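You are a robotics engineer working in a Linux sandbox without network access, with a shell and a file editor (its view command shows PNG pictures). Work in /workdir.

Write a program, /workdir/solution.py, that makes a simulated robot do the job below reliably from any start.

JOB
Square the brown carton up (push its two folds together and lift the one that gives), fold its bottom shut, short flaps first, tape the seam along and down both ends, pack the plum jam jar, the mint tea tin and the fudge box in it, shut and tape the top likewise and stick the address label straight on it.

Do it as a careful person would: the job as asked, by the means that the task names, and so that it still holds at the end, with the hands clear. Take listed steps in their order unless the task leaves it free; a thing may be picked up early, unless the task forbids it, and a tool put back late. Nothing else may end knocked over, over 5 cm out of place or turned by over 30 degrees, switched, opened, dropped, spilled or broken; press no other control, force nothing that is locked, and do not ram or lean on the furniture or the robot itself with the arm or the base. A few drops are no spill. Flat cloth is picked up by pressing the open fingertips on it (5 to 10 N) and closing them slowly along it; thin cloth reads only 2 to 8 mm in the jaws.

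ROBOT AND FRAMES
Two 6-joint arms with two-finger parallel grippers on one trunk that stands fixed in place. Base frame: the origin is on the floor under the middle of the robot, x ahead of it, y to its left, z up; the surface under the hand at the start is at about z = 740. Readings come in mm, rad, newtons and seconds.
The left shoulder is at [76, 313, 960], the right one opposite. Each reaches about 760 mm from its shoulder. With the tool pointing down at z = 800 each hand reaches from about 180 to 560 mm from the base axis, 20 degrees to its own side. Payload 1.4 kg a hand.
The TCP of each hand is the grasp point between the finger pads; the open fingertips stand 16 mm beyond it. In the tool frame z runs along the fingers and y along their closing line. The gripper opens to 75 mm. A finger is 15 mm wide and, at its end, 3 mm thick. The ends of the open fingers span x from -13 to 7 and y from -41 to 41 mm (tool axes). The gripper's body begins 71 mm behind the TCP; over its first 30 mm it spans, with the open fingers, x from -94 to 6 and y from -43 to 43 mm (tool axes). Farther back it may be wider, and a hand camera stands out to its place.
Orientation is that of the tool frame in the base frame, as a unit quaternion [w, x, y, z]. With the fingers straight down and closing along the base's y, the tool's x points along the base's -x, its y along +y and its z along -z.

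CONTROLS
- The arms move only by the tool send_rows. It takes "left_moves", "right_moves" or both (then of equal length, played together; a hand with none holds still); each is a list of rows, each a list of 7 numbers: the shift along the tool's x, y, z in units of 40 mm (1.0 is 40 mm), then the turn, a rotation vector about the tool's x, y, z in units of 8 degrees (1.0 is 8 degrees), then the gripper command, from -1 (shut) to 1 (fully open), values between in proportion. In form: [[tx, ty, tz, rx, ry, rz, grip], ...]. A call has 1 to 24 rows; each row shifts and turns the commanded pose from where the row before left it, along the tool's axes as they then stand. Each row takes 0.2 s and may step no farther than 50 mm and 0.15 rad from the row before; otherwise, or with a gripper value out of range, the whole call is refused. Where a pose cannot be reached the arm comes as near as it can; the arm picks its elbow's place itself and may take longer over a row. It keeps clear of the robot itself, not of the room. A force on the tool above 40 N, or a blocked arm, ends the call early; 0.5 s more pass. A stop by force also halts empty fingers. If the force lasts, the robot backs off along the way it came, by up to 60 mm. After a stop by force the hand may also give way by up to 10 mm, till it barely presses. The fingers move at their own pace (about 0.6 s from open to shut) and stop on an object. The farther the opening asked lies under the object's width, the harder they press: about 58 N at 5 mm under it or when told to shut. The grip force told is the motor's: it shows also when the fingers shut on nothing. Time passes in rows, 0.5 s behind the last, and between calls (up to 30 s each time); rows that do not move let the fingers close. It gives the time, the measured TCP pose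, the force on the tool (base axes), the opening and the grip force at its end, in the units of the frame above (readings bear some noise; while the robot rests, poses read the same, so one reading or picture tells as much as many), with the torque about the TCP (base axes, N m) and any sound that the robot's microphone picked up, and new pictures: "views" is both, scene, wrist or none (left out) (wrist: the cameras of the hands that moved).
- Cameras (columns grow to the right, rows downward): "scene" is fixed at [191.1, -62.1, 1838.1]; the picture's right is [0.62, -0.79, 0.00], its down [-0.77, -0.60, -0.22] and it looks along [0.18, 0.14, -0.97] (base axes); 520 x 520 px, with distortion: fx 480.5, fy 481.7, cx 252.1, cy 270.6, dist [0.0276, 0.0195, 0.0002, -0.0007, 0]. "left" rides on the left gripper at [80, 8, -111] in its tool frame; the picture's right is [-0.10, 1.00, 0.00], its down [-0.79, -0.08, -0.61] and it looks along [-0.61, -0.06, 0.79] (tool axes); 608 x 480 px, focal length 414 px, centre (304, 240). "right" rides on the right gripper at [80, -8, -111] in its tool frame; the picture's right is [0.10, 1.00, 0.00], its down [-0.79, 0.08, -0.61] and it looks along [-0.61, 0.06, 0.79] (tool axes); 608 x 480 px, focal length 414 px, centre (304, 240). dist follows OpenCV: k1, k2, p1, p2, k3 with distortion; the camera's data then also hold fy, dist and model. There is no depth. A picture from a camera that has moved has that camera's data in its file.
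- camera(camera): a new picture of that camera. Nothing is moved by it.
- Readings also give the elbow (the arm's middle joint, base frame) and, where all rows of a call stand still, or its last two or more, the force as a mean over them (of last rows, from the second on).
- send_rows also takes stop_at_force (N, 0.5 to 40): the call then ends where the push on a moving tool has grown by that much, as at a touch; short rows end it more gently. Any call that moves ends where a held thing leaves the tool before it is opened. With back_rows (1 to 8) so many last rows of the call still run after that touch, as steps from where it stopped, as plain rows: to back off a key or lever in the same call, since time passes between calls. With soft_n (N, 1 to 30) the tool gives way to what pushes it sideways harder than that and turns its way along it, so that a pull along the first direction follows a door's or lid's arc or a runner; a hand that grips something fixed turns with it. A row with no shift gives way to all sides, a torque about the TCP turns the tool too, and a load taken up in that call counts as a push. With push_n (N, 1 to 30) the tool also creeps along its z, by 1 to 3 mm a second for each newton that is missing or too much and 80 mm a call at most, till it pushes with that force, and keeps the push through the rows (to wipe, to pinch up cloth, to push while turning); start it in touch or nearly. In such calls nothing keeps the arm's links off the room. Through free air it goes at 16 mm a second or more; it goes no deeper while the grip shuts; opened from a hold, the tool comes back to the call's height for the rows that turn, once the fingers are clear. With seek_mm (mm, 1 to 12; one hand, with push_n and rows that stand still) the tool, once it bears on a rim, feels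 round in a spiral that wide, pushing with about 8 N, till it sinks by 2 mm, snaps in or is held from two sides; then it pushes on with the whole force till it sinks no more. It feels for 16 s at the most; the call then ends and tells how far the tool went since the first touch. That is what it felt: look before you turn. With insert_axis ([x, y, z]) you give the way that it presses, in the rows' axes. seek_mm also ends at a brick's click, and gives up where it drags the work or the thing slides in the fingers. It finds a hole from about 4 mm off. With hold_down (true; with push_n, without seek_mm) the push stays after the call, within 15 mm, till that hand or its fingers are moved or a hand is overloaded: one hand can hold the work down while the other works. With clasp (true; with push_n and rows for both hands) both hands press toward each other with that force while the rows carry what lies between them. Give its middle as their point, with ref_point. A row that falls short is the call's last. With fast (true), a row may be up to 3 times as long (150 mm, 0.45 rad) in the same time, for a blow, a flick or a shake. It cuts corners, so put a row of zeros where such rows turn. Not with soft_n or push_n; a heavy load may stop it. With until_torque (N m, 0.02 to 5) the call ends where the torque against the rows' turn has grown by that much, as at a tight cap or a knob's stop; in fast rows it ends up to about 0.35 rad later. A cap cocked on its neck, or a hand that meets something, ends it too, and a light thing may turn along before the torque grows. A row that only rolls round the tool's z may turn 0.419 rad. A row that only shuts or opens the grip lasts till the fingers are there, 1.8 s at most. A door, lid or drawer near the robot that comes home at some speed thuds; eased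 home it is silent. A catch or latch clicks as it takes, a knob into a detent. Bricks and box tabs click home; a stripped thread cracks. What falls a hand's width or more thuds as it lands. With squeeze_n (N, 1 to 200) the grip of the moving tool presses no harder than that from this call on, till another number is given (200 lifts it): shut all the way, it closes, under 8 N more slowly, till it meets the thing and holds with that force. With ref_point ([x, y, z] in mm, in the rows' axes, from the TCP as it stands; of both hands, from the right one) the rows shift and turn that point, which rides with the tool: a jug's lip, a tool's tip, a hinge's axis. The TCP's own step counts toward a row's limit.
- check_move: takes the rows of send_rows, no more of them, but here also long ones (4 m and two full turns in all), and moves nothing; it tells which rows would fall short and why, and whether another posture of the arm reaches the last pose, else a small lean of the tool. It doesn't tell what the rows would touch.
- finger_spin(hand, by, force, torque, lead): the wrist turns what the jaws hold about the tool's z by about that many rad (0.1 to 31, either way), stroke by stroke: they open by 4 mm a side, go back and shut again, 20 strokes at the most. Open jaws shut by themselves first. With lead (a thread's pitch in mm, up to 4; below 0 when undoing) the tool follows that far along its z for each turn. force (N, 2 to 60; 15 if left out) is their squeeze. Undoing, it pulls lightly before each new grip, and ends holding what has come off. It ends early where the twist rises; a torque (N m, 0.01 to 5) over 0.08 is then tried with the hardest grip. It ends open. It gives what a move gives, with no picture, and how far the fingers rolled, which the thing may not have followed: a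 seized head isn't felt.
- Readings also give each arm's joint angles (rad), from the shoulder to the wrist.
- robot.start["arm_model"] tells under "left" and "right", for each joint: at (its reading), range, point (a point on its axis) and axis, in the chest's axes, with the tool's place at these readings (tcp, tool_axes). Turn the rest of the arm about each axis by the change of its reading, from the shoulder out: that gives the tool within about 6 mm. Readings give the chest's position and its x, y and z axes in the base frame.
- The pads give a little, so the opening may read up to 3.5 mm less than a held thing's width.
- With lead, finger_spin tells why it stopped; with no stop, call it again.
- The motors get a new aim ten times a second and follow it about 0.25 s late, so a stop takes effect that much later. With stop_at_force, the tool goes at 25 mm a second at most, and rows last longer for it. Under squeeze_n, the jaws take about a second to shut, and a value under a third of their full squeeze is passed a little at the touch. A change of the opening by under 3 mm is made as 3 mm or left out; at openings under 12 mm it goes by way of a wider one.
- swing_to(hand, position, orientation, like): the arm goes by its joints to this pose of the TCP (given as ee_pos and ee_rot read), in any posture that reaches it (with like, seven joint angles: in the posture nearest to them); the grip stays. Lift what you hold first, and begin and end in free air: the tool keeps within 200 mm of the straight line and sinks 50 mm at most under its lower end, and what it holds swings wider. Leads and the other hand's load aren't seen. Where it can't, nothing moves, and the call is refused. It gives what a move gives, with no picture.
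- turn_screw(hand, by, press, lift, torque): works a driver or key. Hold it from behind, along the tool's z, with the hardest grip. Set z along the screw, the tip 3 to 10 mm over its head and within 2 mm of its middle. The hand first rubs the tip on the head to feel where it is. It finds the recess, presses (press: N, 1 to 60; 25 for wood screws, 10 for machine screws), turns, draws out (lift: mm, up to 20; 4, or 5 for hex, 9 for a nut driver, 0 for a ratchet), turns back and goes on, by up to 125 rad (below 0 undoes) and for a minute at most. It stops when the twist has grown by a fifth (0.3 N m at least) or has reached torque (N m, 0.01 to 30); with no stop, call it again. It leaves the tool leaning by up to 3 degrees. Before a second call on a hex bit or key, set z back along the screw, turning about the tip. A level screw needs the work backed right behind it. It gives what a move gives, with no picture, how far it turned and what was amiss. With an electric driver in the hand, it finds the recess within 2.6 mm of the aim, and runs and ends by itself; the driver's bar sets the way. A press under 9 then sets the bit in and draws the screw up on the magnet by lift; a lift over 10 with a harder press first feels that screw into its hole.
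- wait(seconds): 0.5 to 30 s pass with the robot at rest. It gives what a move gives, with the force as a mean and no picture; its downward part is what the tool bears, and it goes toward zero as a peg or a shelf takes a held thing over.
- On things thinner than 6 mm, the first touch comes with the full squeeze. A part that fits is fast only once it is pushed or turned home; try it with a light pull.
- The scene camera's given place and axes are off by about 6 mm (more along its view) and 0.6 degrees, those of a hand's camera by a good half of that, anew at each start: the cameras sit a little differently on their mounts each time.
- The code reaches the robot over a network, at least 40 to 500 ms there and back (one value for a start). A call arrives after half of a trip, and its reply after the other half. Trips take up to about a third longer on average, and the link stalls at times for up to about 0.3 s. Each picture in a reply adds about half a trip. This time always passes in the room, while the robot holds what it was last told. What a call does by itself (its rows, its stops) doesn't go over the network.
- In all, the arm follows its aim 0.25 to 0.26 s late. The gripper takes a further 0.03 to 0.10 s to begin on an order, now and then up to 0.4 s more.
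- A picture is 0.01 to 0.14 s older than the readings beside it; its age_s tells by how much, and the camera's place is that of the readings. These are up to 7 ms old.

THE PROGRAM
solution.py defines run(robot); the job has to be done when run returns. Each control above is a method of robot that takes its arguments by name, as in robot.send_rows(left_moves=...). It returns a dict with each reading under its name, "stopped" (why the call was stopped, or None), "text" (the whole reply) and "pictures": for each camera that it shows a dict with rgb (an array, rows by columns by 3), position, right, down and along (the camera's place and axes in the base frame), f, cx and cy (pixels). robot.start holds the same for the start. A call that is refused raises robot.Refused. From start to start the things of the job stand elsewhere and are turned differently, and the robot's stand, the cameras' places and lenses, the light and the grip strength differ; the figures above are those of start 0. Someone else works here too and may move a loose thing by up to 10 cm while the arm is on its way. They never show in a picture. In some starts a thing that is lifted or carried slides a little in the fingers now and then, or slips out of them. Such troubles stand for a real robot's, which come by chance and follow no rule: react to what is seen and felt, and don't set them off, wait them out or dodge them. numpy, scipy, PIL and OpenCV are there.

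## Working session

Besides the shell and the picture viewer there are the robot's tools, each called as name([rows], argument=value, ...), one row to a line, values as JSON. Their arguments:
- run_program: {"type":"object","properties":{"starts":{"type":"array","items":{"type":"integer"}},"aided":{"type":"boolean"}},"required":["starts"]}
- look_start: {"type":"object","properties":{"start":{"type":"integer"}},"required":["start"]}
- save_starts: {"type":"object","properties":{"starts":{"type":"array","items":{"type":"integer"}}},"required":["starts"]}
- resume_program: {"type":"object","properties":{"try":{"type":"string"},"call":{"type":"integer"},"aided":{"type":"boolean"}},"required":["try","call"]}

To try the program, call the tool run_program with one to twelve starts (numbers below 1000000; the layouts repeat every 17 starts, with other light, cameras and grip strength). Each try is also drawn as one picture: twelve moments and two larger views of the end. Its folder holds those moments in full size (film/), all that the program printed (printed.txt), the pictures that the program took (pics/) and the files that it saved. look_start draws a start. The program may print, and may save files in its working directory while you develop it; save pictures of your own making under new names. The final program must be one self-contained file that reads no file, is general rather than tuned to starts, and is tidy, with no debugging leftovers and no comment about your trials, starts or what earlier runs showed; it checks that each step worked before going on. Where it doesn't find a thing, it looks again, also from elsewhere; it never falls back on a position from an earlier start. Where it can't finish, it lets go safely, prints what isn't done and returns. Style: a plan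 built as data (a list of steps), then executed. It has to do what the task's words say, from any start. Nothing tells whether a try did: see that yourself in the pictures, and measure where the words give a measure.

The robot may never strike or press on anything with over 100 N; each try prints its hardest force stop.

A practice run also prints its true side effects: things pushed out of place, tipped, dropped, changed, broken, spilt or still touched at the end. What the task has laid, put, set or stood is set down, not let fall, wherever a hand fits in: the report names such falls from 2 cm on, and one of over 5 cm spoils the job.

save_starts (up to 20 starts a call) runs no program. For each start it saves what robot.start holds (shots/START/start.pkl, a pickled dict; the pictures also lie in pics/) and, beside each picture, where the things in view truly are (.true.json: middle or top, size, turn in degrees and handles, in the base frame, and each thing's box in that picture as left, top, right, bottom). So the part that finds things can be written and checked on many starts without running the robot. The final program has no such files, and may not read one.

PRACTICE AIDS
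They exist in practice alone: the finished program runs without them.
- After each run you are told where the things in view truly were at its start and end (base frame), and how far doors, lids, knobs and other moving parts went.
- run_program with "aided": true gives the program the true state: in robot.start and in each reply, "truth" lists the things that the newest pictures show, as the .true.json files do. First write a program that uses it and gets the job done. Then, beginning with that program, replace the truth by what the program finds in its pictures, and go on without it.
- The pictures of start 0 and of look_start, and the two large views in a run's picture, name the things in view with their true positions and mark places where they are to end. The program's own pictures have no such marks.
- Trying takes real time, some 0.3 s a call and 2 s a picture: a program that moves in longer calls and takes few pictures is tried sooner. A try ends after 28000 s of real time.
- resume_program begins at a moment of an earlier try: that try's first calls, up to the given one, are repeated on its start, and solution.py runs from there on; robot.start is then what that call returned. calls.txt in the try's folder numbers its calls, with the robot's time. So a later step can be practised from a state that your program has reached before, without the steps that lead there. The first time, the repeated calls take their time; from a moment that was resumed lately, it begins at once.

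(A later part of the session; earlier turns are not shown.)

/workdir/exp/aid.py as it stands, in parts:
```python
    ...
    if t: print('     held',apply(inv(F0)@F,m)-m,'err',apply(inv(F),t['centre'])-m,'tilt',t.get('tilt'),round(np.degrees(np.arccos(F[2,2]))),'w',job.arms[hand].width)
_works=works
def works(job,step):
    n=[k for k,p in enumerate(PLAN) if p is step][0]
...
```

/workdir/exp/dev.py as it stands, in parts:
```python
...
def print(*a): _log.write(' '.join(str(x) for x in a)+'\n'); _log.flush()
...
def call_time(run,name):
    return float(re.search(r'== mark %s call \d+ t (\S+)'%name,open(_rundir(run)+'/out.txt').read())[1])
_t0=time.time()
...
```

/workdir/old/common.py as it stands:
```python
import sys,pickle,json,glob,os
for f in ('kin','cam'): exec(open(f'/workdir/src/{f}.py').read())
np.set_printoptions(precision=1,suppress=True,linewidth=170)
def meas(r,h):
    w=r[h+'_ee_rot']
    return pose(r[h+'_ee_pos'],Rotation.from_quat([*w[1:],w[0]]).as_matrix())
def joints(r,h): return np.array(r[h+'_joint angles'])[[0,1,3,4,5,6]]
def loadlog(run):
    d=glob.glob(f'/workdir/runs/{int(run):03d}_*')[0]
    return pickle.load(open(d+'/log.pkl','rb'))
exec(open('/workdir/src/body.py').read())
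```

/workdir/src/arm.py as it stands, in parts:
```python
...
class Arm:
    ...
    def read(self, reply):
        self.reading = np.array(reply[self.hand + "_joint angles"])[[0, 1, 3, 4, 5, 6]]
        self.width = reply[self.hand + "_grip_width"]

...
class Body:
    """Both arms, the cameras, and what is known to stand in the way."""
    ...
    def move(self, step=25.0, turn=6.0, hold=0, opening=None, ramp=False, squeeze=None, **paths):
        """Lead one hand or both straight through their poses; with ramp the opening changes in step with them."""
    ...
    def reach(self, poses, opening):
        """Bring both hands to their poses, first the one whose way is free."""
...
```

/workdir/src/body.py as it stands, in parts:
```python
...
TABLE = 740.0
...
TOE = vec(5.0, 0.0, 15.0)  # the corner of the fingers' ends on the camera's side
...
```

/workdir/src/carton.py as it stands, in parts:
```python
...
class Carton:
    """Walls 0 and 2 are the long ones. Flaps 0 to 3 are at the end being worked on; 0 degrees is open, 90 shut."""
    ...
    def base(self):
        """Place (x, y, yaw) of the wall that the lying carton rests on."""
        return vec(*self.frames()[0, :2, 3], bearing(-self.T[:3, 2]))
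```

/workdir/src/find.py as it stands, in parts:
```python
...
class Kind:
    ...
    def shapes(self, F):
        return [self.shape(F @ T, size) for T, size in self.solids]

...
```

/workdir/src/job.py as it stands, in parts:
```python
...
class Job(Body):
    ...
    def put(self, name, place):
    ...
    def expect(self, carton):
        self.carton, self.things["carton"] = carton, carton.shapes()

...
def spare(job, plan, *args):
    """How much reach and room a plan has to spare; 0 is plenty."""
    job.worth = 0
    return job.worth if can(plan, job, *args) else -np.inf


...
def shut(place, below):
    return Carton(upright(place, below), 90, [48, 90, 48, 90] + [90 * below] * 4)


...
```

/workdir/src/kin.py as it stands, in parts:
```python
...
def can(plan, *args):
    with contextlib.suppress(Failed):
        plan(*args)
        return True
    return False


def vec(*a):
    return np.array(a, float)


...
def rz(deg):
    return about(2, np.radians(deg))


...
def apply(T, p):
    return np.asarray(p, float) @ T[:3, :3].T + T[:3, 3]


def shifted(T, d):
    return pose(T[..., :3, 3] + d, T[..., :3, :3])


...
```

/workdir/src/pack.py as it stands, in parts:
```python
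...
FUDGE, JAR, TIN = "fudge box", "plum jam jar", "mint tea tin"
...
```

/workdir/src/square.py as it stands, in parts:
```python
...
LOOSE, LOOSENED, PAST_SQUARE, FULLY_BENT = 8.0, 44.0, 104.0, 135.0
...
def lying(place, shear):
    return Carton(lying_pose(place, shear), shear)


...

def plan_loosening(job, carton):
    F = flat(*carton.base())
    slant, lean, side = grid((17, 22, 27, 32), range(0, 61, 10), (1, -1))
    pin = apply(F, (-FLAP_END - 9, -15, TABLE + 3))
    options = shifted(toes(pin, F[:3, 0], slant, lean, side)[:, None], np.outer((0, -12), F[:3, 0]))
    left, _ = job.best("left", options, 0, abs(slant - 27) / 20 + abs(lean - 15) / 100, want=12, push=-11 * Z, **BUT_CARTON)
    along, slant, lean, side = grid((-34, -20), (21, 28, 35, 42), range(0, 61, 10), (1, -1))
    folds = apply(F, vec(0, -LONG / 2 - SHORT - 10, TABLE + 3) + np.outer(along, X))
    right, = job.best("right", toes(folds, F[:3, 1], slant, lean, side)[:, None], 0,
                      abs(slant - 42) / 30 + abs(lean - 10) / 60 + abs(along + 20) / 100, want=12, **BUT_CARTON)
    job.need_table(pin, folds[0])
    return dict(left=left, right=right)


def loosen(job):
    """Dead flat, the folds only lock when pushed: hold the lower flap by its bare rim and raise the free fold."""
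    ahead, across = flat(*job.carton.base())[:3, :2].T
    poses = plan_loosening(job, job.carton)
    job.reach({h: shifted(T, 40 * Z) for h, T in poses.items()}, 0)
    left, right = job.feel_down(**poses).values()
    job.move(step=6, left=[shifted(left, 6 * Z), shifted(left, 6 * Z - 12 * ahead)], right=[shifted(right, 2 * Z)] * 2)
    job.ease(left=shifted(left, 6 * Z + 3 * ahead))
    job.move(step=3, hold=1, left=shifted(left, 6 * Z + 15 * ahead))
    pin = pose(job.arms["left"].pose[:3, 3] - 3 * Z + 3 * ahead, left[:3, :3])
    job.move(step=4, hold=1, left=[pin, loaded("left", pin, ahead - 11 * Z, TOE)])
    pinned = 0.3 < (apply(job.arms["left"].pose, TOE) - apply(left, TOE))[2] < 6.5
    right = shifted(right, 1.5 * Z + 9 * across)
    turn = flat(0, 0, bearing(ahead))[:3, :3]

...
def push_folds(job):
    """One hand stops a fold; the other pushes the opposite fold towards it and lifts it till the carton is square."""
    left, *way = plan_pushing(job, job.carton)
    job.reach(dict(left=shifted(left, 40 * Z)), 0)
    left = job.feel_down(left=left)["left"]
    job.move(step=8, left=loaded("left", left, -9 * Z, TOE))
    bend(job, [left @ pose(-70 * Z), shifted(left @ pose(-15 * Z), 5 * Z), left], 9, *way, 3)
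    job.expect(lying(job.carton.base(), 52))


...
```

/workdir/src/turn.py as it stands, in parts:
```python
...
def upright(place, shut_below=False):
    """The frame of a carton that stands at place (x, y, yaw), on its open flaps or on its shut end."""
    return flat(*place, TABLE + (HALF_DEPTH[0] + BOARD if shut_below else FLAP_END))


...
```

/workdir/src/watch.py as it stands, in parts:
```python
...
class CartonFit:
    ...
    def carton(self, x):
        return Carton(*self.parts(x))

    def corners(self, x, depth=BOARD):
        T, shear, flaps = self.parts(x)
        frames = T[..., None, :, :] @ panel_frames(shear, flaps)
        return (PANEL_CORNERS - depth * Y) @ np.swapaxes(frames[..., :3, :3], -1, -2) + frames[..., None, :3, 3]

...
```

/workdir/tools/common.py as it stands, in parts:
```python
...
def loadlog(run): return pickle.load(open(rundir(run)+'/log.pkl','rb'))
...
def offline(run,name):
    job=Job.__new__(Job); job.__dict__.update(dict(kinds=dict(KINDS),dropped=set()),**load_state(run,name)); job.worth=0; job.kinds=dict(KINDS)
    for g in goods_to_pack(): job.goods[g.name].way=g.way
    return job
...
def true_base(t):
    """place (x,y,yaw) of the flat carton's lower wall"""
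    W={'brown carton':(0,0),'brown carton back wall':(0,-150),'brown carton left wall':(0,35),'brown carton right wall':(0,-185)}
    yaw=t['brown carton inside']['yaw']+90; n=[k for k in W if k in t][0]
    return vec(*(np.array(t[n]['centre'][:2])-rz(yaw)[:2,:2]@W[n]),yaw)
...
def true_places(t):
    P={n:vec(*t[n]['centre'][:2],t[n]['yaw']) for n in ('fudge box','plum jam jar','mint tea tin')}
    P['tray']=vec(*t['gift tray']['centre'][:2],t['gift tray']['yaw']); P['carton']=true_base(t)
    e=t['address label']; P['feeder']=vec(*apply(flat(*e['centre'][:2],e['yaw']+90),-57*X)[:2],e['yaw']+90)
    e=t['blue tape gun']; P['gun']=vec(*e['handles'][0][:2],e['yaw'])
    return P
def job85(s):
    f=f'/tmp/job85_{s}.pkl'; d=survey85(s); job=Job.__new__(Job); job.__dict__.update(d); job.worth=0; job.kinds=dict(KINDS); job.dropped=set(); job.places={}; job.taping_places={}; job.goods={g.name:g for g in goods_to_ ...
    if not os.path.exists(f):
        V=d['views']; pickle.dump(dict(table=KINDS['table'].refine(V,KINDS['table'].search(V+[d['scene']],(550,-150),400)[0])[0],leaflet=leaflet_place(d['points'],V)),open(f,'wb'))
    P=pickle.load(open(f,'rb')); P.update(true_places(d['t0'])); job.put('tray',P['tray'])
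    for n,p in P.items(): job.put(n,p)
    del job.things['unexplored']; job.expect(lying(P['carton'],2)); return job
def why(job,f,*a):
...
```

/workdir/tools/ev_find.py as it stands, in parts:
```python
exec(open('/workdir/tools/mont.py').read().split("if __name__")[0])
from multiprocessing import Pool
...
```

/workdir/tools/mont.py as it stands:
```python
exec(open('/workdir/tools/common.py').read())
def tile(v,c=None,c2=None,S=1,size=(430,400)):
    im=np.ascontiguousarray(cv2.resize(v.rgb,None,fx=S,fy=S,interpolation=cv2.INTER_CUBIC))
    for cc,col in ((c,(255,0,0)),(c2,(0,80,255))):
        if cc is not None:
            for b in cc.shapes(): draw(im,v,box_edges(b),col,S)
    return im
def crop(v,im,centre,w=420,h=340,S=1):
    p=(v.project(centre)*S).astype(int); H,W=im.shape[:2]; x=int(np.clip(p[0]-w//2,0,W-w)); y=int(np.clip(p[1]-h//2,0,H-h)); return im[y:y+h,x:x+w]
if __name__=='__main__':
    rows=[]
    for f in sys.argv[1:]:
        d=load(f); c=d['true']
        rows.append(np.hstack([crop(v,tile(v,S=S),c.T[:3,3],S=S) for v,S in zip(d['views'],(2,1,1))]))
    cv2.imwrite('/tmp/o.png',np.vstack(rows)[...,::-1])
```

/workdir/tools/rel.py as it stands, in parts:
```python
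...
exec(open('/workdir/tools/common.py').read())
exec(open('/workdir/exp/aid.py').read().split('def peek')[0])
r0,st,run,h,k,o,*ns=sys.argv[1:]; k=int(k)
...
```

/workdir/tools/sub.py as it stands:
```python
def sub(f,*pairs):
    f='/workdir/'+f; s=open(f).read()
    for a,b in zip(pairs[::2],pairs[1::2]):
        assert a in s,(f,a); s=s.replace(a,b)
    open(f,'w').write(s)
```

```bash
cd /workdir && cat src/flaps.py
```

```text
# ---------------------------------------------------------------- folding the flaps

FOLD_FORCE = np.array([(12.5, 9, 10.5), (8.5, 5.5, 3.8)] * 2)  # at 28, 55 and 85 degrees
FOLD_TO = vec(90, 104, 90, 104)
PUSH_RADIUS = vec(60, 56, 60, 56)
SPRING_BACK, SHUT = vec(14, 28, 42, 58), -5
STRADDLE, CREASE_DEPTH, CREASE_TO = 64.0, 34.0, 168.0
HALF_SHUT = 49.0
CATCH_ANGLE = 41.0  # from here on a long flap keeps the short ones down


def folded(carton, angles):
    """The carton with flaps at these angles; a short flap wedges it square as it goes in."""
    flaps = carton.flaps.copy()
    flaps[list(angles)] = list(angles.values())
    slack = np.clip((80 - flaps[[1, 3]].max()) / max(80 - carton.flaps[[1, 3]].max(), 1), 0.3, 1)
    return Carton(carton.T, 90 + (carton.shear - 90) * slack, flaps)


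def pinches(along, slant, side, depth=22):
    """Grasps of a flap, in its frame."""
    return pose(np.c_[along, 0 * along - BOARD / 2, 0 * along + FLAP - depth], ry(slant) @ rz(side) @ FINGERS_DOWN)


def finger_edges(opening):
    """Both ends of each edge of the fingers' front parts, one finger after the other."""
    end = np.array([(6.5, 0, 15.5), (6.5, 3, 15.5), (-5.5, 3, 15.5), (-5.5, 0, 15.5)]) + opening / 2 * Y
    root = np.array([(6.5, 0, -40), (6.5, 20, -40), (-57, 20, -40), (-57, 0, -40)]) + opening / 2 * Y
    edges = np.array([np.vstack([end, end]), np.vstack([np.roll(end, 1, 0), root])])
    return np.hstack([edges, edges * vec(1, -1, 1)])


def underside(R, opening, inward):
    """The fingers' lowest corner, and the height of their underside over it at every 2 mm inward from there."""
    edges = finger_edges(opening)
    toe = edges[0, (edges[0] @ R[:, 2, :, None])[..., 0].argmin(1)]
    a, b = (edges[:, None] - toe[:, None]) @ np.swapaxes(R, 1, 2)
    share = (np.arange(0, 25, 2)[:, None, None] - a @ inward) / ((b - a) @ inward + 1e-9)
    return toe, np.where(abs(share - 0.5) <= 0.501, a[..., 2] + share * (b - a)[..., 2], 99).min(-1).T


def plan_fold(job, hand, opening, carton, k, places=(-30, 0, 30), holder=None):
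    """A hand's way with a flap: it bears down on the flap's edge, so that the table holds the carton, then on its face."""
    start = carton.flaps[k]
    angles = np.r_[start, start, start + (FOLD_TO[k] - start) * np.linspace(0, 1, 10) ** 1.2, FOLD_TO[k] - SPRING_BACK]
    stages = [folded(carton, {k: a}) for a in angles]
    faces = np.array([c.frames()[4 + k] for c in stages])
    poses = tip_at(apply(faces[0], FLAP * Z), ATTITUDES)
    sink = give(hand, poses, Z) * FOLD_FORCE[k, 0]
    usable = (margin(ik(hand, poses)) > 0) & (sink < 90)
    if not usable.any():
        raise Failed(f"the {hand} hand does not reach the flap")
    attitudes = ATTITUDES[usable]
    toe, heights = underside(attitudes, opening, carton.frames()[k, :3, 1])
    slopes = np.minimum(np.degrees(np.arctan(np.diff(heights) / 2)), 90 - start)
    ledge = np.cumprod(slopes <= 40, 1)
    half = ledge.sum(1) // 2 * 2
    rating = (12 - half) / 6 + np.maximum((slopes * ledge).max(1) - 20, 0) / 20 + sink[usable] / 120
    tilt, along, n = grid((-20, 0, 20), places, np.flatnonzero((half >= 6) & (heights.min(1) > -0.1)))
    n = n.astype(int)
    R = np.stack([from_rotvec(np.outer(tilt * np.clip(a / 90, 0, 1), faces[0, :3, 0])) @ attitudes[n] for a in angles], 1)
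    over, under = half[n, None], heights[n, half[n] // 2, None]
    on_face = np.clip((np.maximum.accumulate(angles) - 74) / (FOLD_TO[k] - 78), 0, 1) if start < 66 else np.ones(len(angles))
    radius = (FLAP - over * sin(angles) - under * cos(angles)) * (1 - on_face) + PUSH_RADIUS[k] * on_face
    radius -= (np.maximum.accumulate(angles) - angles) / 8
    edges = np.linspace(*finger_edges(opening), 9).reshape(-1, 3)
    edges = (edges - toe[n, None])[:, None] @ (np.swapaxes(R, -1, -2) @ faces[:, :3, :3])
    stand_off = np.maximum(np.where(edges[..., 2] < FLAP - radius[..., None], edges[..., 1], 0).max(-1),
                           (over * cos(angles) - under * sin(angles)) * (1 - on_face))
    spots = np.stack(np.broadcast_arrays(along[:, None], -BOARD - stand_off, radius), -1)
    paths = faces @ pose(spots) @ turned(np.swapaxes(faces[:, :3, :3], 1, 2) @ R) @ pose(-toe[n, None])
    paths[:, :2] = shifted(paths[:, :2], np.outer((40, 8), Z))
    cost = rating[n] + abs(tilt) / 100 + abs(along) / 150 + stand_off[:, SHUT] / 12
    cost += np.sum(((stand_off < 0.5) & (angles < 68))[:, :SHUT], 1) / 2
    avoid = [c.shapes(but=(4 + k,) if k % 2 else (4, 5, 6, 7) if a > 60 else (4 + k, 5, 7)) for c, a in zip(stages, angles)]
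    gone = body(OTHER[hand], PARKED, 0)
    others = [holder if a < CATCH_ANGLE + 10 and holder is not None else gone for a in np.maximum.accumulate(angles)]
    return hand, opening, job.best(hand, paths, opening, cost, want=10, avoid=avoid, others=others, but=("carton",)), angles


def plan_crease(job, hand, carton, k):
    """The jaws go down astride a short wall, the inner finger taking the flap along, and pinch the fold."""
    def plan(tilt):
        along, slant, side = grid(range(-48, 49, 8), range(-50, 51, 5), (0, 180))
        R = rx(-tilt) @ ry(slant) @ rz(side) @ FINGERS_DOWN
        across = rx(-tilt) @ Y
        inner = np.array([(0, 44, 85), (0, 44, 42), (0, 36, -26), CREASE_DEPTH * vec(0, sin(CREASE_TO), cos(CREASE_TO))])
        narrow = max(inner[-1] @ across, 6) + 2 * BOARD
        way = inner - np.outer((STRADDLE, STRADDLE, STRADDLE, narrow - 2 * BOARD), across) / 2
        paths = carton.frames()[k] @ tip_at(way + HALF_DEPTH[k] * Z + along[:, None, None] * X, R[:, None])
        cost = abs(along) / 150 + abs(slant) / 100 + abs(tilt) / 40
        avoid = [carton.shapes(but=(k, 4 + k))] * 4
        return hand, narrow, job.best(hand, paths, STRADDLE - 10, cost, want=18, avoid=avoid, but=("arm", "carton"))

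    return job.best_of(plan, zip(range(-8, 33, 8)))


def plan_hold_down(job, hand, carton, short, k, aside):
    """A fingertip's way to press a half open short flap down and to leave it under long flap k."""
    angles = np.linspace(carton.flaps[short], 94, 4)[[0, 0, 0, 1, 2, 3, 3, 3]]
    faces = np.array([folded(carton, {short: a}).frames()[4 + short] for a in angles])
    along, n = grid((-36, -24, -12, 0, 12, 24, 36), np.flatnonzero(LEAN <= 60))
    R = ATTITUDES[n.astype(int), None]
    spots = carried(faces, np.c_[along, 0 * along - BOARD, 0 * along + 52]).swapaxes(0, 1)
    paths = touch_at(spots + np.outer((50, 8, 0, 0, 0, 0, 20, 35), Z), -faces[:, :3, 1], R)
    paths = paths @ pose(np.outer((25, 0, 0, 0, 0, 0, 10, 50), -Z))
    standing_by = carton.shapes(but=(4 + short,))
    coming = [folded(carton, {k: a}).shapes()[4 + k] for a in (30, 48, 65)]
    cost = abs(along) / 200 + aside * (1 - SIDE[hand] * R[:, 0, 1, 2])
    return job.best(hand, paths, 0, cost, want=20, avoid=[standing_by] * 5 + [standing_by + coming] * 3,
                    also=[[folded(carton, {short: a}).shapes()[4 + short]] for a in angles], but=("arm", "carton"))


def plan_first_long_flap(job, carton, short):
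    def plan(aside, hand, k):
        hold = plan_hold_down(job, OTHER[hand], carton, short, k, aside)
        holder = body(OTHER[hand], ik(OTHER[hand], hold[[5, 7]]), 0).reshape(-1, 4)
        places = np.sign(carton.frames()[k, :3, 0] @ carton.frames()[short, :3, 1]) * vec(30, 55, 75)
        return k, hold, job.best_of(lambda opening: plan_fold(job, hand, opening, folded(carton, {short: 90}), k, places, holder), zip((0, 30)))

    return job.best_of(plan, itertools.product((0.5, 2, 0), HANDS, (0, 2)), 4)


def press_flap(job, k, hand, opening, path, angles, pause=None):
    """Press a flap shut, harder where it resists; pause is called when it has come to CATCH_ANGLE."""
    job.travel(hand, path[0], opening)
    job.ease(**{hand: path[1]})
    forces = np.interp(angles, (28, 55, 85), FOLD_FORCE[k]) * np.clip((angles - angles[0] + 8) / (max(angles[0], 0) + 8), 0, 1)
    forces[SHUT + 1:] = forces[SHUT] * vec(0.5, 0.25, 0, 0)
    toe = finger_edges(opening)[0]
    toe = toe[apply(path[2], toe)[:, 2].argmin()]
    heights = carried(path[2:SHUT + 1], toe)[:, 2]
    first, middle = 2, max(np.abs(angles[:SHUT] - CATCH_ANGLE).argmin(), 2)
    for scale in (1, 1.2, 1.4):
        pressing = np.array([loaded(hand, T, -scale * force * Z) for T, force in zip(path, forces)])
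        job.move(step=7, hold=1, **{hand: pressing[first:middle + 1]})
        first, reached = middle, np.interp(-apply(job.arms[hand].pose, toe)[2], -heights, angles[2:SHUT + 1])
        if reached > CATCH_ANGLE - 10:
            break
    if reached < CATCH_ANGLE - 22:
        job.move(step=10, **{hand: [*pressing[middle:1:-1], path[1], path[0]]})
        raise Failed("the flap does not give")
    if pause:
        pause()
    job.move(step=6, hold=1, **{hand: pressing[middle + 1:SHUT + 1]})
    job.expect(folded(job.carton, {k: HALF_SHUT}))
    return [*pressing[SHUT + 1:], shifted(path[-1], 60 * Z)]


def fold_flap(job, k):
    fold = job.best_of(lambda *how: plan_fold(job, *how, job.carton, k), itertools.product(HANDS, (0, 30)))
    job.park(OTHER[fold[0]])
    job.move(step=12, **{fold[0]: press_flap(job, k, *fold)})


def fold_first_long_flap(job, short):
    """A short flap springs half open, so one hand holds it down until a long one has come over it."""
    k, hold, fold = plan_first_long_flap(job, job.carton, short)
    holder = OTHER[fold[0]]

    def let_go():
        job.move(step=14, **{holder: hold[-2:]})
        job.things["carton"] += folded(job.carton, {k: CATCH_ANGLE + 10}).shapes()[4 + k:5 + k]
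        job.park(holder)

    job.park(fold[0])
    job.travel(holder, hold[0], 0)
    job.ease(**{holder: hold[1]})
    job.move(step=7, hold=1, **{holder: [loaded(holder, T, -force * Z) for T, force in zip(hold[2:], (0, 1.3, 2.6, 4))]})
    job.move(step=12, **{fold[0]: press_flap(job, k, *fold, let_go)})
    job.expect(folded(job.carton, {short: 84}))


def crease_flap(job, k):
    """A flap springs back by nearly half, so one that is pinched flat against its wall stays shut."""
    hand, narrow, path = job.best_of(lambda hand: plan_crease(job, hand, job.carton, k), zip(HANDS))
    job.park(OTHER[hand])
    job.travel(hand, path[0], STRADDLE)
    job.ease(**{hand: path[1]})
    job.move(step=8, hold=1, **{hand: loaded(hand, path[2], -2 * Z)})
    job.move(step=2, hold=1, opening=narrow, ramp=True, squeeze=200, **{hand: path[3]})
    job.move(step=2.5, hold=1, opening=STRADDLE, ramp=True, **{hand: path[2]})
    job.move(step=14, **{hand: path[0]})
    job.expect(folded(job.carton, {k: 88}))


def plan_spreading(job, carton, bend):
    """Each hand's way from within against the long flap on its side, and the direction in which it pushes."""
    ways = {}
    for hand, k in zip(HANDS, (2, 0) if carton.T[1, 1] > 0 else (0, 2)):
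        stages = [folded(carton, {k: carton.flaps[k] + a}) for a in (12, 12, 0, -bend / 2, -bend)]
        faces = np.array([c.frames()[4 + k] for c in stages])
        along, n = grid((-40, 0, 40), np.flatnonzero(LEAN <= 50))
        spots = carried(faces, np.c_[along, 0 * along, 0 * along + FLAP - 18]).swapaxes(0, 1)
        paths = touch_at(spots + np.outer((55, 0, 0, 0, 0), Z), faces[:, :3, 1], ATTITUDES[n.astype(int), None])
        other = body("left", ik("left", ways["left"][0]), 0).reshape(-1, 4) if ways else None
        ways[hand] = job.best(hand, paths, 0, abs(along) / 60, also=[c.shapes() for c in (carton, carton, *stages[2:])], other=other,
                              but=("carton",) if ways else ("arm", "carton")), -carton.frames()[k, :3, 1]
    return ways


def spread_long_flaps(job):
    """Bend both long flaps outward at once, so that the pushes cancel; one that leans in bars the short flaps' way."""
    lean = max(job.carton.flaps[[0, 2]].max(), 3)
    ways = plan_spreading(job, job.carton, 14 + 1.8 * lean)
    job.reach({h: P[0] for h, (P, _) in ways.items()}, 0)
    job.ease(**{h: P[1] for h, (P, _) in ways.items()})
    pushing = {h: loaded(h, P[2:], np.outer((0, 5, 6), out)) for h, (P, out) in ways.items()}
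    job.move(step=6, hold=4, **pushing)
    job.move(step=10, **{h: [*pushing[h][1::-1], *P[1::-1]] for h, (P, _) in ways.items()})
    job.expect(folded(job.carton, {k: job.carton.flaps[k] - lean - 2 for k in (0, 2)}))
```

```bash
cd /workdir && cat > tools/corner.py <<'E'
exec(open('/workdir/tools/mont.py').read().split("if __name__")[0])
def corner(s,tray=True):
    run={11:'96_130',13:'96_132'}[s]; job=offline(run,'1')
    t={x['name']:x for e in loadlog(run) for x in e['r'].get('truth',[])}; tp=true_places(t); tp['carton']=true_base(t)
    job.things.pop('unexplored',None); job.put('table',{11:vec(350,-490,-46),13:vec(312,-466,-48)}[s])
    e=t['carton leaflet']; job.put('leaflet',vec(*e['centre'][:2],e['yaw']+90)); job.put('tray',tp['tray'])
    for n,p in tp.items(): job.put(n,p)
    job.expect(lying(tp['carton'],2)); job.seen=job.carton
    if not tray:
        for n in ('tray',JAR,TIN,FUDGE): del job.things[n]
    return job
def fits(job,c,spare=5):
    return can(job.need_room,c.shapes(),spare)
def show(name,R,xs,ys):
    print(name,' y:',*ys)
    for x in xs:
        row=[]
        for y in ys:
            o=[(w,yaw) for (a,b,yaw),w in R.items() if (a,b)==(x,y)]; g=[yaw for w,yaw in o if w>-99]
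            row.append('-' if not o else 'x' if not g else '%d..%d(%.0f)'%(min(g),max(g),max(o)[0]))
        if set(row)!={'-'}: print(' ',x,*row,flush=True)
E
cat > /tmp/m.py <<'E'
exec(open('/workdir/tools/corner.py').read())
for s in eval(sys.argv[1]):
    job=corner(s); xs,ys=range(280,461,30),range(-130,-371,-40)
    P=[(x,y,yaw) for x in xs for y in ys for yaw in range(-120,61,15)]
    up=[p for p in P if fits(job,Carton(upright(p),90),10) and can(job.need_table,*corners(Carton(upright(p),90)))]
    show(f'L{s} gun run bottom',{p:spare(job,plan_gun_run,shut(p,False)) for p in up},xs,ys)
    show(f'L{s} taping top',{p:spare(job,plan_taping,shut(p,True)) for p in up},xs,ys)
    ly=[p for p in P if fits(job,lying(vec(*p),2),0) and fits(job,lying(vec(*p),FULLY_BENT),-5) and fits(job,lying(vec(*p),60),0)]
    show('loosen',{p:spare(job,plan_loosening,lying(vec(*p),2)) for p in ly},xs,ys)
    show('push',{p:spare(job,plan_pushing,lying(vec(*p),12)) for p in ly},xs,ys)
    show('set',{p:spare(job,plan_setting,lying(vec(*p),50)) for p in ly},xs,ys)
E
time tools/par /tmp/m.py '[11,13]'
```

```text
L11 gun run bottom  y: -130 -170 -210 -250 -290 -330 -370
  280 - - -75..-75(-2) -75..-75(-2) -75..-75(-1) -90..-90(-1) -105..-90(-1)
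  310 - x -90..-75(-1) -90..-75(-1) -90..-75(-1) -105..-75(-1) -120..60(-0)
  340 x -75..-75(-0) -90..-60(-0) -90..-45(-0) -105..-60(-0) -105..-60(-0) -120..60(0)
  370 x -90..-30(0) -90..-30(0) -105..-45(0) -105..-60(0) -105..-60(0) -120..60(0)
  400 - -90..-75(0) -90..-60(0) -105..-45(0) -105..-45(0) -105..-60(0) -120..60(-0)
  430 - - -75..-75(0) -75..-45(0) -90..-45(0) -105..-60(0) x
  460 - - - - -60..-45(0) -60..-60(-2) x
L11 taping top  y: -130 -170 -210 -250 -290 -330 -370
  280 - - x x x x x
  310 - x x x x x x
  340 x x x x x x x
  370 x x -45..-45(-5) x x x x
  400 - x x x x x x
  430 - - x x x x x
  460 - - - - x x x
loosen  y: -130 -170 -210 -250 -290 -330 -370
  310 x x x x - - -
  340 x x x x x x -
  370 x x x x x x -
  400 - - - x x x -
  430 - - - - -45..-45(-2) x -
push  y: -130 -170 -210 -250 -290 -330 -370
  310 x 0..0(-1) 0..0(-1) 0..0(-1) - - -
  340 x -15..15(-0) -15..15(-0) -15..-15(-1) x x -
  370 x 0..15(-1) 15..15(-1) x x x -
  400 - - - x x x -
  430 - - - - -45..-45(-5) x -
set  y: -130 -170 -210 -250 -290 -330 -370
  310 x x x x - - -
  340 x x x x x x -
  370 x x x x x x -
  400 - - - -75..-60(-3) -75..-45(-3) -75..-45(-3) -
  430 - - - - -60..-45(-2) -75..-60(-2) -
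L13 gun run bottom  y: -130 -170 -210 -250 -290 -330 -370
  280 - x x x x x -90..-90(-1)
  310 - -75..-75(-1) -75..-75(-1) -75..-75(-1) -90..-75(-1) -90..-75(-1) -105..-90(-1)
  340 - -75..-60(-1) -75..-60(-0) -90..-45(-0) -90..-60(0) -105..-75(-0) -120..60(0)
  370 - - -60..-45(0) -60..-45(0) -105..-60(0) -105..-60(0) -120..60(-0)
  400 - - - -45..-45(-1) -75..-45(0) -105..-60(0) -120..60(-1)
  430 - - - - -60..-45(0) x x
L13 taping top  y: -130 -170 -210 -250 -290 -330 -370
  280 - x x x x x x
  310 - x x x x x x
  340 - x x x x x x
  370 - - -45..-45(-5) x x x x
  400 - - - x x x x
  430 - - - - x x x
loosen  y: -130 -170 -210 -250 -290 -330 -370
  310 - - - x - - -
  340 - - - - x x -
  370 - - - - x x -
  400 - - - - -45..-45(-0) x -
push  y: -130 -170 -210 -250 -290 -330 -370
  310 - - - 0..0(-1) - - -
  340 - - - - x x -
  370 - - - - x -30..-30(-1) -
  400 - - - - x x -
set  y: -130 -170 -210 -250 -290 -330 -370
  310 - - - x - - -
  340 - - - - x x -
  370 - - - - x x -
  400 - - - - -45..-45(-3) -60..-45(-3) -
real	0m59.621s
user	1m16.419s
sys	0m4.973s
```

```bash
cd /workdir && cat src/pack.py src/label.py; cat > /tmp/m2.py <<'E'
exec(open('/workdir/tools/corner.py').read())
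for s in eval(sys.argv[1]):
    job=corner(s,False); xs,ys=range(370,551,30),range(-10,-211,-40)
    P=[(x,y,yaw) for x in xs for y in ys for yaw in range(-75,31,15)]
    up=[p for p in P if can(job.need_table,*corners(Carton(upright(p),90)))]
    show(f'L{s} taping bottom',{p:spare(job,plan_taping,shut(p,False)) for p in up},xs,ys)
    show(f'L{s} taping top',{p:spare(job,plan_taping,shut(p,True)) for p in up},xs,ys)
    show('loosen',{p:spare(job,plan_loosening,lying(vec(*p),2)) for p in P},xs,ys)
    show('push',{p:spare(job,plan_pushing,lying(vec(*p),12)) for p in P},xs,ys)
    show('set',{p:spare(job,plan_setting,lying(vec(*p),50)) for p in P},xs,ys)
    job=corner(s); print('gun',why(job,plan_gun_grasp,job.places['gun']))
E
(tools/par /tmp/m2.py '[11,13]' > /tmp/m2.txt 2>&1 &)
```

```text
# ---------------------------------------------------------------- packing

FUDGE, JAR, TIN = "fudge box", "plum jam jar", "mint tea tin"
FLOOR = TABLE + 8
# Ways down into the carton: the height over the floor, how far ahead of the spot, and how far tipped back.
# The hand barely fits, and its camera has to pass the near flap's edge with room to spare.
LENGTHWISE_IN = np.array([(205, 36, 13), (125, 38, 13), (69, 42, 21), (39, 42, 26), (21, 22, 11), (0, 0, 0)])
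INTO_CORNER = np.array([(205, -12, 0), (150, -12, 0), (100, -8, 0), (55, 0, 0), (25, 0, 0), (0, 0, 0)])


class Goods:
    """A thing to pack; its frame is in the middle of its foot. Its spot leaves the near flap room to swing in."""

    def __init__(self, name, size, squeeze, weight, spot, way, grips):
        self.name, self.size, self.squeeze, self.weight = name, vec(*size), squeeze, weight
        self.spot, self.way, self.round = vec(*spot), way, size[0] == size[1]
        self.grasps = [pose((along, 0, size[2] - depth), down(0, lean)) @ pose(-TOE) for lean, along, depth in grips]
        self.opening, self.taken_at, self.grasp, self.packed = size[1] + 19, None, None, False

    def in_place(self, carton):
        return carton.T @ pose((*self.spot, FLOOR - carton.T[2, 3]))

    def shape(self, T):
        return (Cylinder if self.round else Box)(T @ pose(self.size[2] / 2 * Z), self.size)

    def balls(self):
        x, y, height = self.size / 2 - 8
        rim = circle(y, 0, 8) if self.round else grid(np.linspace(-x, x, 4), (-y, y), (0,)).T
        return np.c_[np.vstack([rim, rim + (2 * height + 8) * Z]), np.full(2 * len(rim), 8)]


def goods_to_pack():
    slanting = [(lean, 0, 24) for lean in range(45, 61, 5)]
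    return [Goods(FUDGE, (100, 45, 40), 22, 1.6, (3, 0), LENGTHWISE_IN, ((15, 20, 28), (20, 28, 28), (24, 34, 28))),
            Goods(JAR, (54, 54, 68), 35, 2.4, (81, 44), INTO_CORNER, slanting),
            Goods(TIN, (51, 51, 70), 22, 1.2, (82, -40), INTO_CORNER, slanting)]


def picking(grasps):
    """Hand poses before a grasp, at it and with the thing lifted."""
    return np.stack([shifted(grasps @ pose(-25 * Z), 35 * Z), grasps, shifted(grasps, 40 * Z)], -3)


def plan_pick(job, hand, goods, F, grasp):
    heading, = grid(range(0, 360, 10) if goods.round else (0, 180))
    paths = picking(F @ turned(rz(heading)) @ grasp)
    return job.best(hand, paths, goods.opening, want=20, but=("arm", goods.name), touching=("table", "tray"))


def plan_put_in(job, hand, goods, carton, grasp):
    """The hand's way down into the carton, leaning away from the wall that the spot is next to."""
    heights, ahead, tipped = goods.way.T
    aside = np.sign(goods.spot[1])
    yaw, tilt, shift, pitch = grid(range(0, 17, 4), range(4, 15, 2), (0,), (-5, 0, 5)) if aside else grid((0,), (0,), range(-4, 7, 2), range(-6, 7, 3))
    spots = np.c_[goods.spot[0] + ahead, goods.spot[1] * np.interp(heights, (55, 150), (1, 0.85)), heights + FLOOR - carton.T[2, 3]]
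    spots = spots + np.c_[shift, 0 * shift, np.hypot(goods.size[0] * sin(pitch), goods.size[1] * sin(tilt)) / 2][:, None]
    paths = carton.T @ pose(spots, (rz(aside * yaw) @ rx(aside * tilt) @ ry(pitch))[:, None] @ ry(-tipped)) @ grasp
    inside = [Box(b.T, 2 * b.half - (0, 4, 0)) for b in carton.shapes()] + [g.shape(g.in_place(carton)) for g in job.goods.values() if g.packed]
    return job.best(hand, paths, goods.size[1] + 7, tilt / 20 + yaw / 80 + abs(shift) / 20 + abs(pitch) / 12, want=9,
                    but=("arm", "carton", goods.name), avoid=[inside] * len(heights), load=NOTHING)


def plan_packing(job, goods, F):
    """A hand and a grasp with which the goods can be picked up from F and go into the carton."""
    def plan(hand, grasp):
        plan_pick(job, hand, goods, F, grasp)
        plan_put_in(job, hand, goods, job.carton, grasp)
        return hand, grasp

    return job.best_of(plan, itertools.product(HANDS, goods.grasps))


def plan_moving(job, hand, goods, F, goal):
    """The way to move the goods over the table with whatever grasp the hand can make; they roll into line as it shuts."""
    if clearance(placed(goal, goods.balls()), job.shapes(("table", goods.name))) < 12:
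        raise Failed(f"no room for the {goods.name}")
    job.need_table(*apply(goal, rectangle(*goods.size[:2])))
    headings = range(0, 360, 30 if goods.round else 180)
    lean, heading, flip, roll, twist, along = grid(range(-50, 61, 10), headings, headings,
                                                   *[(0,)] * 3 if goods.round else (range(-12, 13, 6), (-14, 0, 14), range(-24, 25, 12)))
    at = turned(rz(heading)) @ pose(np.outer(along, X) + (goods.size[2] - 22) * Z)
    hold = turned(down(0, lean)) @ pose(-TOE)
    paths = np.hstack([picking(F @ at @ turned(rz(twist) @ rx(roll)) @ hold), picking(goal @ turned(rz(flip)) @ at @ hold)[:, ::-1]])
    return job.best(hand, paths, goods.opening, abs(lean) / 100 + abs(roll) / 16 + abs(twist) / 28 + abs(along) / 60, want=20,
                    but=("arm", goods.name), touching=("table", "tray"))


def pick_up(job, hand, goods, plan):
    arm = job.arms[hand]
    job.park(OTHER[hand])
    path = approach(job, hand, goods.name, goods.opening, plan)
    job.ease(**{hand: path[1]})
    job.grasp(hand, goods.size[1] - 10, goods.size[1] + 9, goods.name, path[0], goods.squeeze)
    F = job.frame(goods.name)
    heading = bearing(inv(F) @ path[1, :, 1]) - 90
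    F = F @ turned(rz(heading if goods.round else 180 * round(heading / 180)))
    goods.taken_at, goods.grasp = F, inv(F) @ path[1]
    arm.load, arm.weight = placed(inv(goods.grasp), goods.balls()), (goods.weight, apply(inv(goods.grasp), goods.size[2] / 2 * Z))
    job.move(step=12, hold=1, **{hand: path[2]})
    return path


def plan_setting_ready(job, goods):
    """A hand, and a place on the table to which it can move the goods and from which they can be packed."""
    def plan(hand, place):
        plan_moving(job, hand, goods, job.frame(goods.name), flat(*place, TABLE))
        plan_packing(job, goods, flat(*place, TABLE))
        return hand, place

    options = []
    for hand in HANDS:
        spots = grid(range(300, 561, 25), -SIDE[hand] * np.arange(100, 451, 25), (0,) if goods.round else range(-60, 61, 20)).T
        spots = spots[job.on_table(spots) > 65]
        frames = flat(*spots.T, TABLE)
        free = clearance(placed(frames, goods.balls()), job.shapes(("table", goods.name)), 100.0)
        ease = np.minimum(margin(ik(hand, frames @ goods.grasps[0])), 0.4) + free / 150
        if any(can(plan_moving, job, hand, goods, job.frame(goods.name), F) for F in frames[np.argsort(-ease)[:60:12]]):
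            options += [(hand, spot) for spot in spots[np.argsort(-ease)][:60]]
    return job.best_of(plan, options, 4)


def set_down(job, hand, goods, path, place):
    job.travel(hand, path[0])
    job.ease(**{hand: shifted(path[1], 8 * Z)})
    job.move(step=6, hold=1, **{hand: shifted(path[1], -3 * Z)})
    job.put(goods.name, place)
    job.release(hand, goods.opening, path[2])


def set_back(job, hand, goods):
    set_down(job, hand, goods, picking(goods.taken_at @ goods.grasp)[::-1], job.places[goods.name])


def set_ready(job, goods):
    """Set the goods down where they can be taken as the carton needs it."""
    hand, place = plan_setting_ready(job, goods)
    path = pick_up(job, hand, goods, lambda: plan_moving(job, hand, goods, job.frame(goods.name), flat(*place, TABLE)))
    job.kinds[goods.name] = KINDS[goods.name]
    set_down(job, hand, goods, path[3:], place)


def put_in(job, hand, goods):
    arm = job.arms[hand]
    job.travel(hand, plan_put_in(job, hand, goods, job.carton, goods.grasp)[0])
    see_goods_in_hand(job, hand, goods)
    path = plan_put_in(job, hand, goods, job.carton, goods.grasp)
    job.ease(**{hand: path[1]})
    for k, (T, slack) in enumerate(zip([*path[2:-1], shifted(path[-1], -5 * Z)], (10, 10, 10, 20))):
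        job.move(step=8, hold=1, **{hand: T})
        if arm.pose[2, 3] - T[2, 3] > slack:
            job.move(step=12, **{hand: path[k + 1::-1]})
            raise Failed(f"the {goods.name} met something on its way into the carton")
    goods.packed = True
    job.release(hand, goods.size[1] + 7, *path[-2::-1])


def take_goods(job, goods):
    find(job, goods.name)
    if not can(plan_packing, job, goods, job.frame(goods.name)):
        for other in job.goods.values():
            if other is not goods and not other.packed and not can(plan_setting_ready, job, goods):
                set_ready(job, other)
        set_ready(job, goods)
        find(job, goods.name)
    hand, grasp = plan_packing(job, goods, job.frame(goods.name))
    pick_up(job, hand, goods, lambda: plan_pick(job, hand, goods, job.frame(goods.name), grasp))


def pack(job, name):
    goods, hand = job.goods[name], job.holder(name)
    if hand and not can(plan_put_in, job, hand, goods, job.carton, goods.grasp):
        set_back(job, hand, goods)
    if not job.holder(name):
        take_goods(job, goods)
    put_in(job, job.holder(name), goods)

# ---------------------------------------------------------------- the address label

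# The label's frame: origin in the middle of the edge that overhangs the feeder, x along the label.
LABEL, LABEL_LEVEL, LABEL_ASIDE = vec(114, 76), TABLE + 75, 24.0
LABEL_PINCH, LABEL_DROOP = 15.0, 12.0
LABEL_BALLS = np.array([(x, 0, z, 14) for x in (-28, 22) for z in (35, 65, 100)], float)


def plan_peeling(job, side):
    dip = np.arange(25.0, 56, 5)
    spots = np.array([(-35, 0, 24), (LABEL_PINCH, 0, 3), (LABEL_PINCH, 0, 40), (LABEL_PINCH + 10, 0, 125)])
    paths = flat(*job.places["feeder"], LABEL_LEVEL) @ tip_at(spots, down(0, 90 - dip, side)[:, None])
    return job.best("right", paths, 34, abs(dip - 30) / 25, but=("arm", "label"), touching=("feeder",))


def plan_laying(job, carton, side):
    """The label's far edge touches first and sticks; then the fingers swing down round it."""
    def plan(aside):
        far = seam_of(carton) @ flat(-LABEL[0] / 2, aside, 180)
        dip = np.arange(30.0, 46, 5)
        slopes = np.outer(dip + LABEL_DROOP, (1, 1, 0.7, 0.45, 0.25, 0.12, 0.12, 0.12))
        spots = (LABEL[0] - LABEL_PINCH) * np.stack([-cos(slopes), 0 * slopes, sin(slopes)], -1)
        spots += [45 * Z, 8 * Z, *np.zeros((4, 3)), (-22, 0, 3), (-50, 0, 25)]
        paths = far @ tip_at(spots, down(0, 90 - dip, side)[:, None])
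        return far, job.best("right", paths, 10, abs(dip - 35) / 30, want=8, but=("arm", "label"), touching=("carton",), load=NOTHING)

    return job.best_of(plan, zip((LABEL_ASIDE, -LABEL_ASIDE)))


def peel_label(job):
    def plan(side):
        plan_laying(job, job.carton, side)
        plan_peeling(job, side)
        return side

    find(job, "feeder")
    side = job.best_of(plan, zip((90, -90)))
    path = approach(job, "right", "feeder", 34, lambda: plan_peeling(job, side))
    job.ease(right=path[1])
    job.grasp("right", -1, 3, "label", path[0])
    job.move(step=8, hold=1, right=path[2:])
    job.arms["right"].load, job.label_side = LABEL_BALLS, side


def lay_label(job):
    far, path = plan_laying(job, job.carton, job.label_side)
    job.travel("right", path[0])
    job.ease(right=path[1])
    job.move(step=6, hold=1, right=path[2:6])
    job.release("right", 10, *path[6:])
    job.label = far @ pose(-LABEL[0] * X)


def press_label(job):
    """Dab the label down from end to end; rubbing would drag the carton along."""
    def plan(hand):
        yaw, lean = grid(range(0, 360, 180), range(-50, 51, 10))
        spots = apply(job.label, np.outer(np.linspace(LABEL[0] - 9, 9, 6), X))
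        R = job.label[:3, :3] @ ry(lean) @ rz(yaw) @ FINGERS_DOWN
        paths = touch_at(spots, Z, R[:, None])
        return hand, job.best(hand, paths, 40, give(hand, paths[:, 0], Z) / 10, but=("arm",), touching=("carton",))

    hand, dabs = job.best_of(plan, zip(HANDS))
    job.park(OTHER[hand])
    job.travel(hand, shifted(dabs[0], 40 * Z), 40)
    way = [P for T in dabs for P in (shifted(T, 14 * Z), T, *[loaded(hand, T, -7 * Z)] * 3, T, shifted(T, 14 * Z))]
    job.move(step=12, **{hand: way + [shifted(dabs[-1], 50 * Z)]})
```

```bash
cd /workdir && grep -H 'slipped out' runs/09[2-8]*/out.txt | sed 's/runs\/0//; s/_start/_/; s/\/out.txt:trouble as I//' | cut -c1-110; grep -H -B1 'slipped out' runs/09[6-8]*/out.txt | grep -v slipped | sed 's/runs\/0//; s/_start/_/; s/\/out.txt//' | cut -c1-100 | grep -v '^--'; grep -h ' held \[' runs/09[6-8]*/out.txt | awk '{gsub(/[\[\]]/," "); if (($2*$2+$4*$4)>25) print}' | tr -s ' ' | cut -c1-90
```

```text
96_125 pack the fudge box: the plum jam jar slipped out of the fingers
98_159 lay the tape gun down: the gun slipped out of the fingers
98_168 pack the plum jam jar: the plum jam jar slipped out of the fingers
96_125-  STOP 396 stopped in row 10 (left hand): the held thing left the tool; the commanded pose is
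98_159-  STOP 666 stopped in row 5 (right hand): the held thing left the tool; the commanded pose is
98_168-  STOP 428 stopped in row 5 (left hand): the held thing left the tool; the commanded pose is 
 held 2.2 1.3 5.7 err 0.3 -0.9 -5.3 tilt 8 10 w 50.0
 held 11.6 1.8 -1.4 err 1. -4. -1.9 tilt 14 14 w 49.0
 held 6.2 4.2 -2.8 err -0.5 -4.6 -1.1 tilt 15 14 w 52.9
 held 3.8 0.5 6.3 err -1.8 -0.1 -4.9 tilt 7 9 w 49.9
 held -10. 6.4 0.8 err 1.8 -6. -3. tilt 13 13 w 43.0
 held -4.7 1.3 9. err -1. -1.4 -10.5 tilt 13 13 w 52.8
 held -6.9 -0.7 8.6 err 2.5 0.9 -9.1 tilt 8 7 w 50.0
 held -5.5 1. 1.4 err -1.5 -0.7 -2.7 tilt 12 11 w 43.3
 held -4.9 -1.2 -1.1 err 1.9 0.1 -1.4 tilt 15 15 w 53.0
 held -4.1 0.9 3.4 err -0.8 0.5 -4.4 tilt 8 10 w 50.2
 held -4.2 -0.6 -4.4 err -0.3 0.7 -2.7 tilt 8 9 w 49.7
 held -0. 1.5 5.8 err -0.7 -0.3 -3.5 tilt 12 12 w 43.3
 held -5.6 0.2 6.2 err -0.4 -1.9 -14.9 tilt 13 14 w 52.9
 held -3.7 -1. 4.5 err -0.1 -1.2 -6.1 tilt 9 8 w 50.0
 held -7.3 1.1 2.3 err 0.2 0.5 -5.7 tilt 10 10 w 49.7
```

```bash
cd /workdir && python3 - <<'E'
exec(open('tools/sub.py').read().split("if __name__")[0])
sub('src/square.py',
'''def plan_loosening(job, carton):''','''def feel_beside(job, outward, **poses):
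    """Set the fingertips on the table beside the carton; one that lands on the carton is set down farther out."""
    job.reach({h: shifted(T, 40 * Z) for h, T in poses.items()}, 0)
    landed = job.feel_down(**poses)
    high = {h: apply(T, TOE)[2] > TABLE + 8.5 for h, T in landed.items()}
    if any(high.values()):
        job.move(step=8, **{h: shifted(T, 20 * Z) for h, T in landed.items()})
        landed = job.feel_down(**{h: shifted(T, 8 * high[h] * outward[h]) for h, T in poses.items()})
    return landed.values()


def plan_loosening(job, carton):''',
'''    poses = plan_loosening(job, job.carton)
    job.reach({h: shifted(T, 40 * Z) for h, T in poses.items()}, 0)
    left, right = job.feel_down(**poses).values()
''','''    left, right = feel_beside(job, dict(left=-ahead, right=-across), **plan_loosening(job, job.carton))
''',
'''    job.reach(dict(left=shifted(left, 40 * Z)), 0)
    left = job.feel_down(left=left)["left"]
''','''    left, = feel_beside(job, dict(left=rz(job.carton.base()[2]) @ Y), left=left)
''')
s=open('exp/aid.py').read()
s=s.replace("_works=works\n","""_feel=Body.feel_down
def feel_down(job,**p):
    r=_feel(job,**p); print('     felt',*[round(apply(T,TOE)[2]-TABLE,1) for T in r.values()]); return r
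Body.feel_down=feel_down
_works=works
""")
open('exp/aid.py','w').write(s)
E
cat exp/r.py exp/all.py; tools/par tools/sim.py '[0,6,14,7]'; tools/b exp/all.py; cat /tmp/m2.txt
```

```text
RESUME=[('87_6','17')]

L0/0 ok 198s 27:brace tr-6 m0.79; 27:tape_seam tr0 m0.80
L14/0 ok 207s 27:brace tr1 m0.68; 27:brace tr2 m0.66
set  y: -10 -50 -90 -130 -170 -210
  370 -60..-45(-3) -45..-45(-3) -45..-45(-3) -45..-45(-3) -45..-45(-5) -45..-45(-5)
  400 -75..30(-2) -75..-30(-2) -75..-30(-2) -75..-30(-2) -75..-30(-2) -75..-30(-2)
  430 -75..30(-1) -75..30(-1) -75..30(-1) -75..0(-1) -75..-15(-1) -75..-15(-1)
  460 -75..30(-1) -75..30(-1) -75..30(-1) -75..30(-1) -75..30(-1) -75..15(-1)
  490 -75..30(-1) -75..30(-1) -75..30(-1) -75..30(-1) -75..30(-1) -75..15(-1)
  520 -75..30(-1) -75..30(-1) -75..30(-1) -75..30(-1) -75..30(-1) -75..15(-1)
  550 -75..30(-1) -75..30(-1) -75..30(-1) -75..30(-1) -75..30(-1) -75..30(-1)
gun  gun
L6/0 ok 206s 27:brace tr0 m0.68
L7/0 ok 178s 7:fold_flap tr50 m0.01
set  y: -10 -50 -90 -130 -170 -210
  370 -60..-45(-3) -45..-45(-3) -45..-45(-3) -45..-45(-3) -45..-45(-5) -45..-45(-5)
  400 -75..30(-2) -75..-30(-2) -75..-30(-2) -75..-30(-2) -75..-30(-2) -75..-30(-2)
  430 -75..30(-1) -75..30(-1) -75..30(-1) -75..0(-1) -75..-15(-1) -75..-15(-1)
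  460 -75..30(-1) -75..30(-1) -75..30(-1) -75..30(-1) -75..30(-1) -75..15(-1)
  490 -75..30(-1) -75..30(-1) -75..30(-1) -75..30(-1) -75..30(-1) -75..15(-1)
  520 -75..30(-1) -75..30(-1) -75..30(-1) -75..30(-1) -75..30(-1) -75..15(-1)
  550 -75..30(-1) -75..30(-1) -75..30(-1) -75..30(-1) -75..30(-1) -75..15(-1)
gun -0.3
L0/0 ok 198s 27:brace tr-6 m0.79; 27:tape_seam tr0 m0.80
set  y: -10 -50 -90 -130 -170 -210
  370 -60..-45(-3) -45..-45(-3) -45..-45(-3) -45..-45(-3) -45..-45(-5) -45..-45(-5)
  400 -75..30(-2) -75..-30(-2) -75..-30(-2) -75..-30(-2) -75..-30(-2) -75..-30(-2)
  430 -75..30(-1) -75..30(-1) -75..30(-1) -75..0(-1) -75..-15(-1) -75..-15(-1)
  460 -75..30(-1) -75..30(-1) -75..30(-1) -75..30(-1) -75..30(-1) -75..15(-1)
  490 -75..30(-1) -75..30(-1) -75..30(-1) -75..30(-1) -75..30(-1) -75..15(-1)
  520 -75..30(-1) -75..30(-1) -75..30(-1) -75..30(-1) -75..30(-1) -75..15(-1)
  550 -75..30(-1) -75..30(-1) -75..30(-1) -75..30(-1) -75..30(-1) -75..30(-1)
gun  gun
L6/0 ok 206s 27:brace tr0 m0.68
L7/0 ok 178s 7:fold_flap tr50 m0.01
set  y: -10 -50 -90 -130 -170 -210
  370 -60..-45(-3) -45..-45(-3) -45..-45(-3) -45..-45(-3) -45..-45(-5) -45..-45(-5)
  400 -75..30(-2) -75..-30(-2) -75..-30(-2) -75..-30(-2) -75..-30(-2) -75..-30(-2)
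  430 -75..30(-1) -75..30(-1) -75..30(-1) -75..0(-1) -75..-15(-1) -75..-15(-1)
  460 -75..30(-1) -75..30(-1) -75..30(-1) -75..30(-1) -75..30(-1) -75..15(-1)
  490 -75..30(-1) -75..30(-1) -75..30(-1) -75..30(-1) -75..30(-1) -75..15(-1)
  520 -75..30(-1) -75..30(-1) -75..30(-1) -75..30(-1) -75..30(-1) -75..15(-1)
  550 -75..30(-1) -75..30(-1) -75..30(-1) -75..30(-1) -75..30(-1) -75..15(-1)
gun -0.3
```

```bash
cd /workdir && cat > tools/par <<'E'
#!/bin/bash
# tools/par script.py 'list'  : runs the script on two halves of the list (S)
export OMP_NUM_THREADS=1; cd /workdir; A=$(mktemp); B=$(mktemp)
python3 $1 "list($2)[::2]" > $A 2>&1 & python3 $1 "list($2)[1::2]" > $B 2>&1; wait; cat $A $B; rm $A $B
E
(tools/par /tmp/m2.py '[11]' > /tmp/m2.txt 2>&1 &); tools/b exp/all.py
```

```text
(no output)
```

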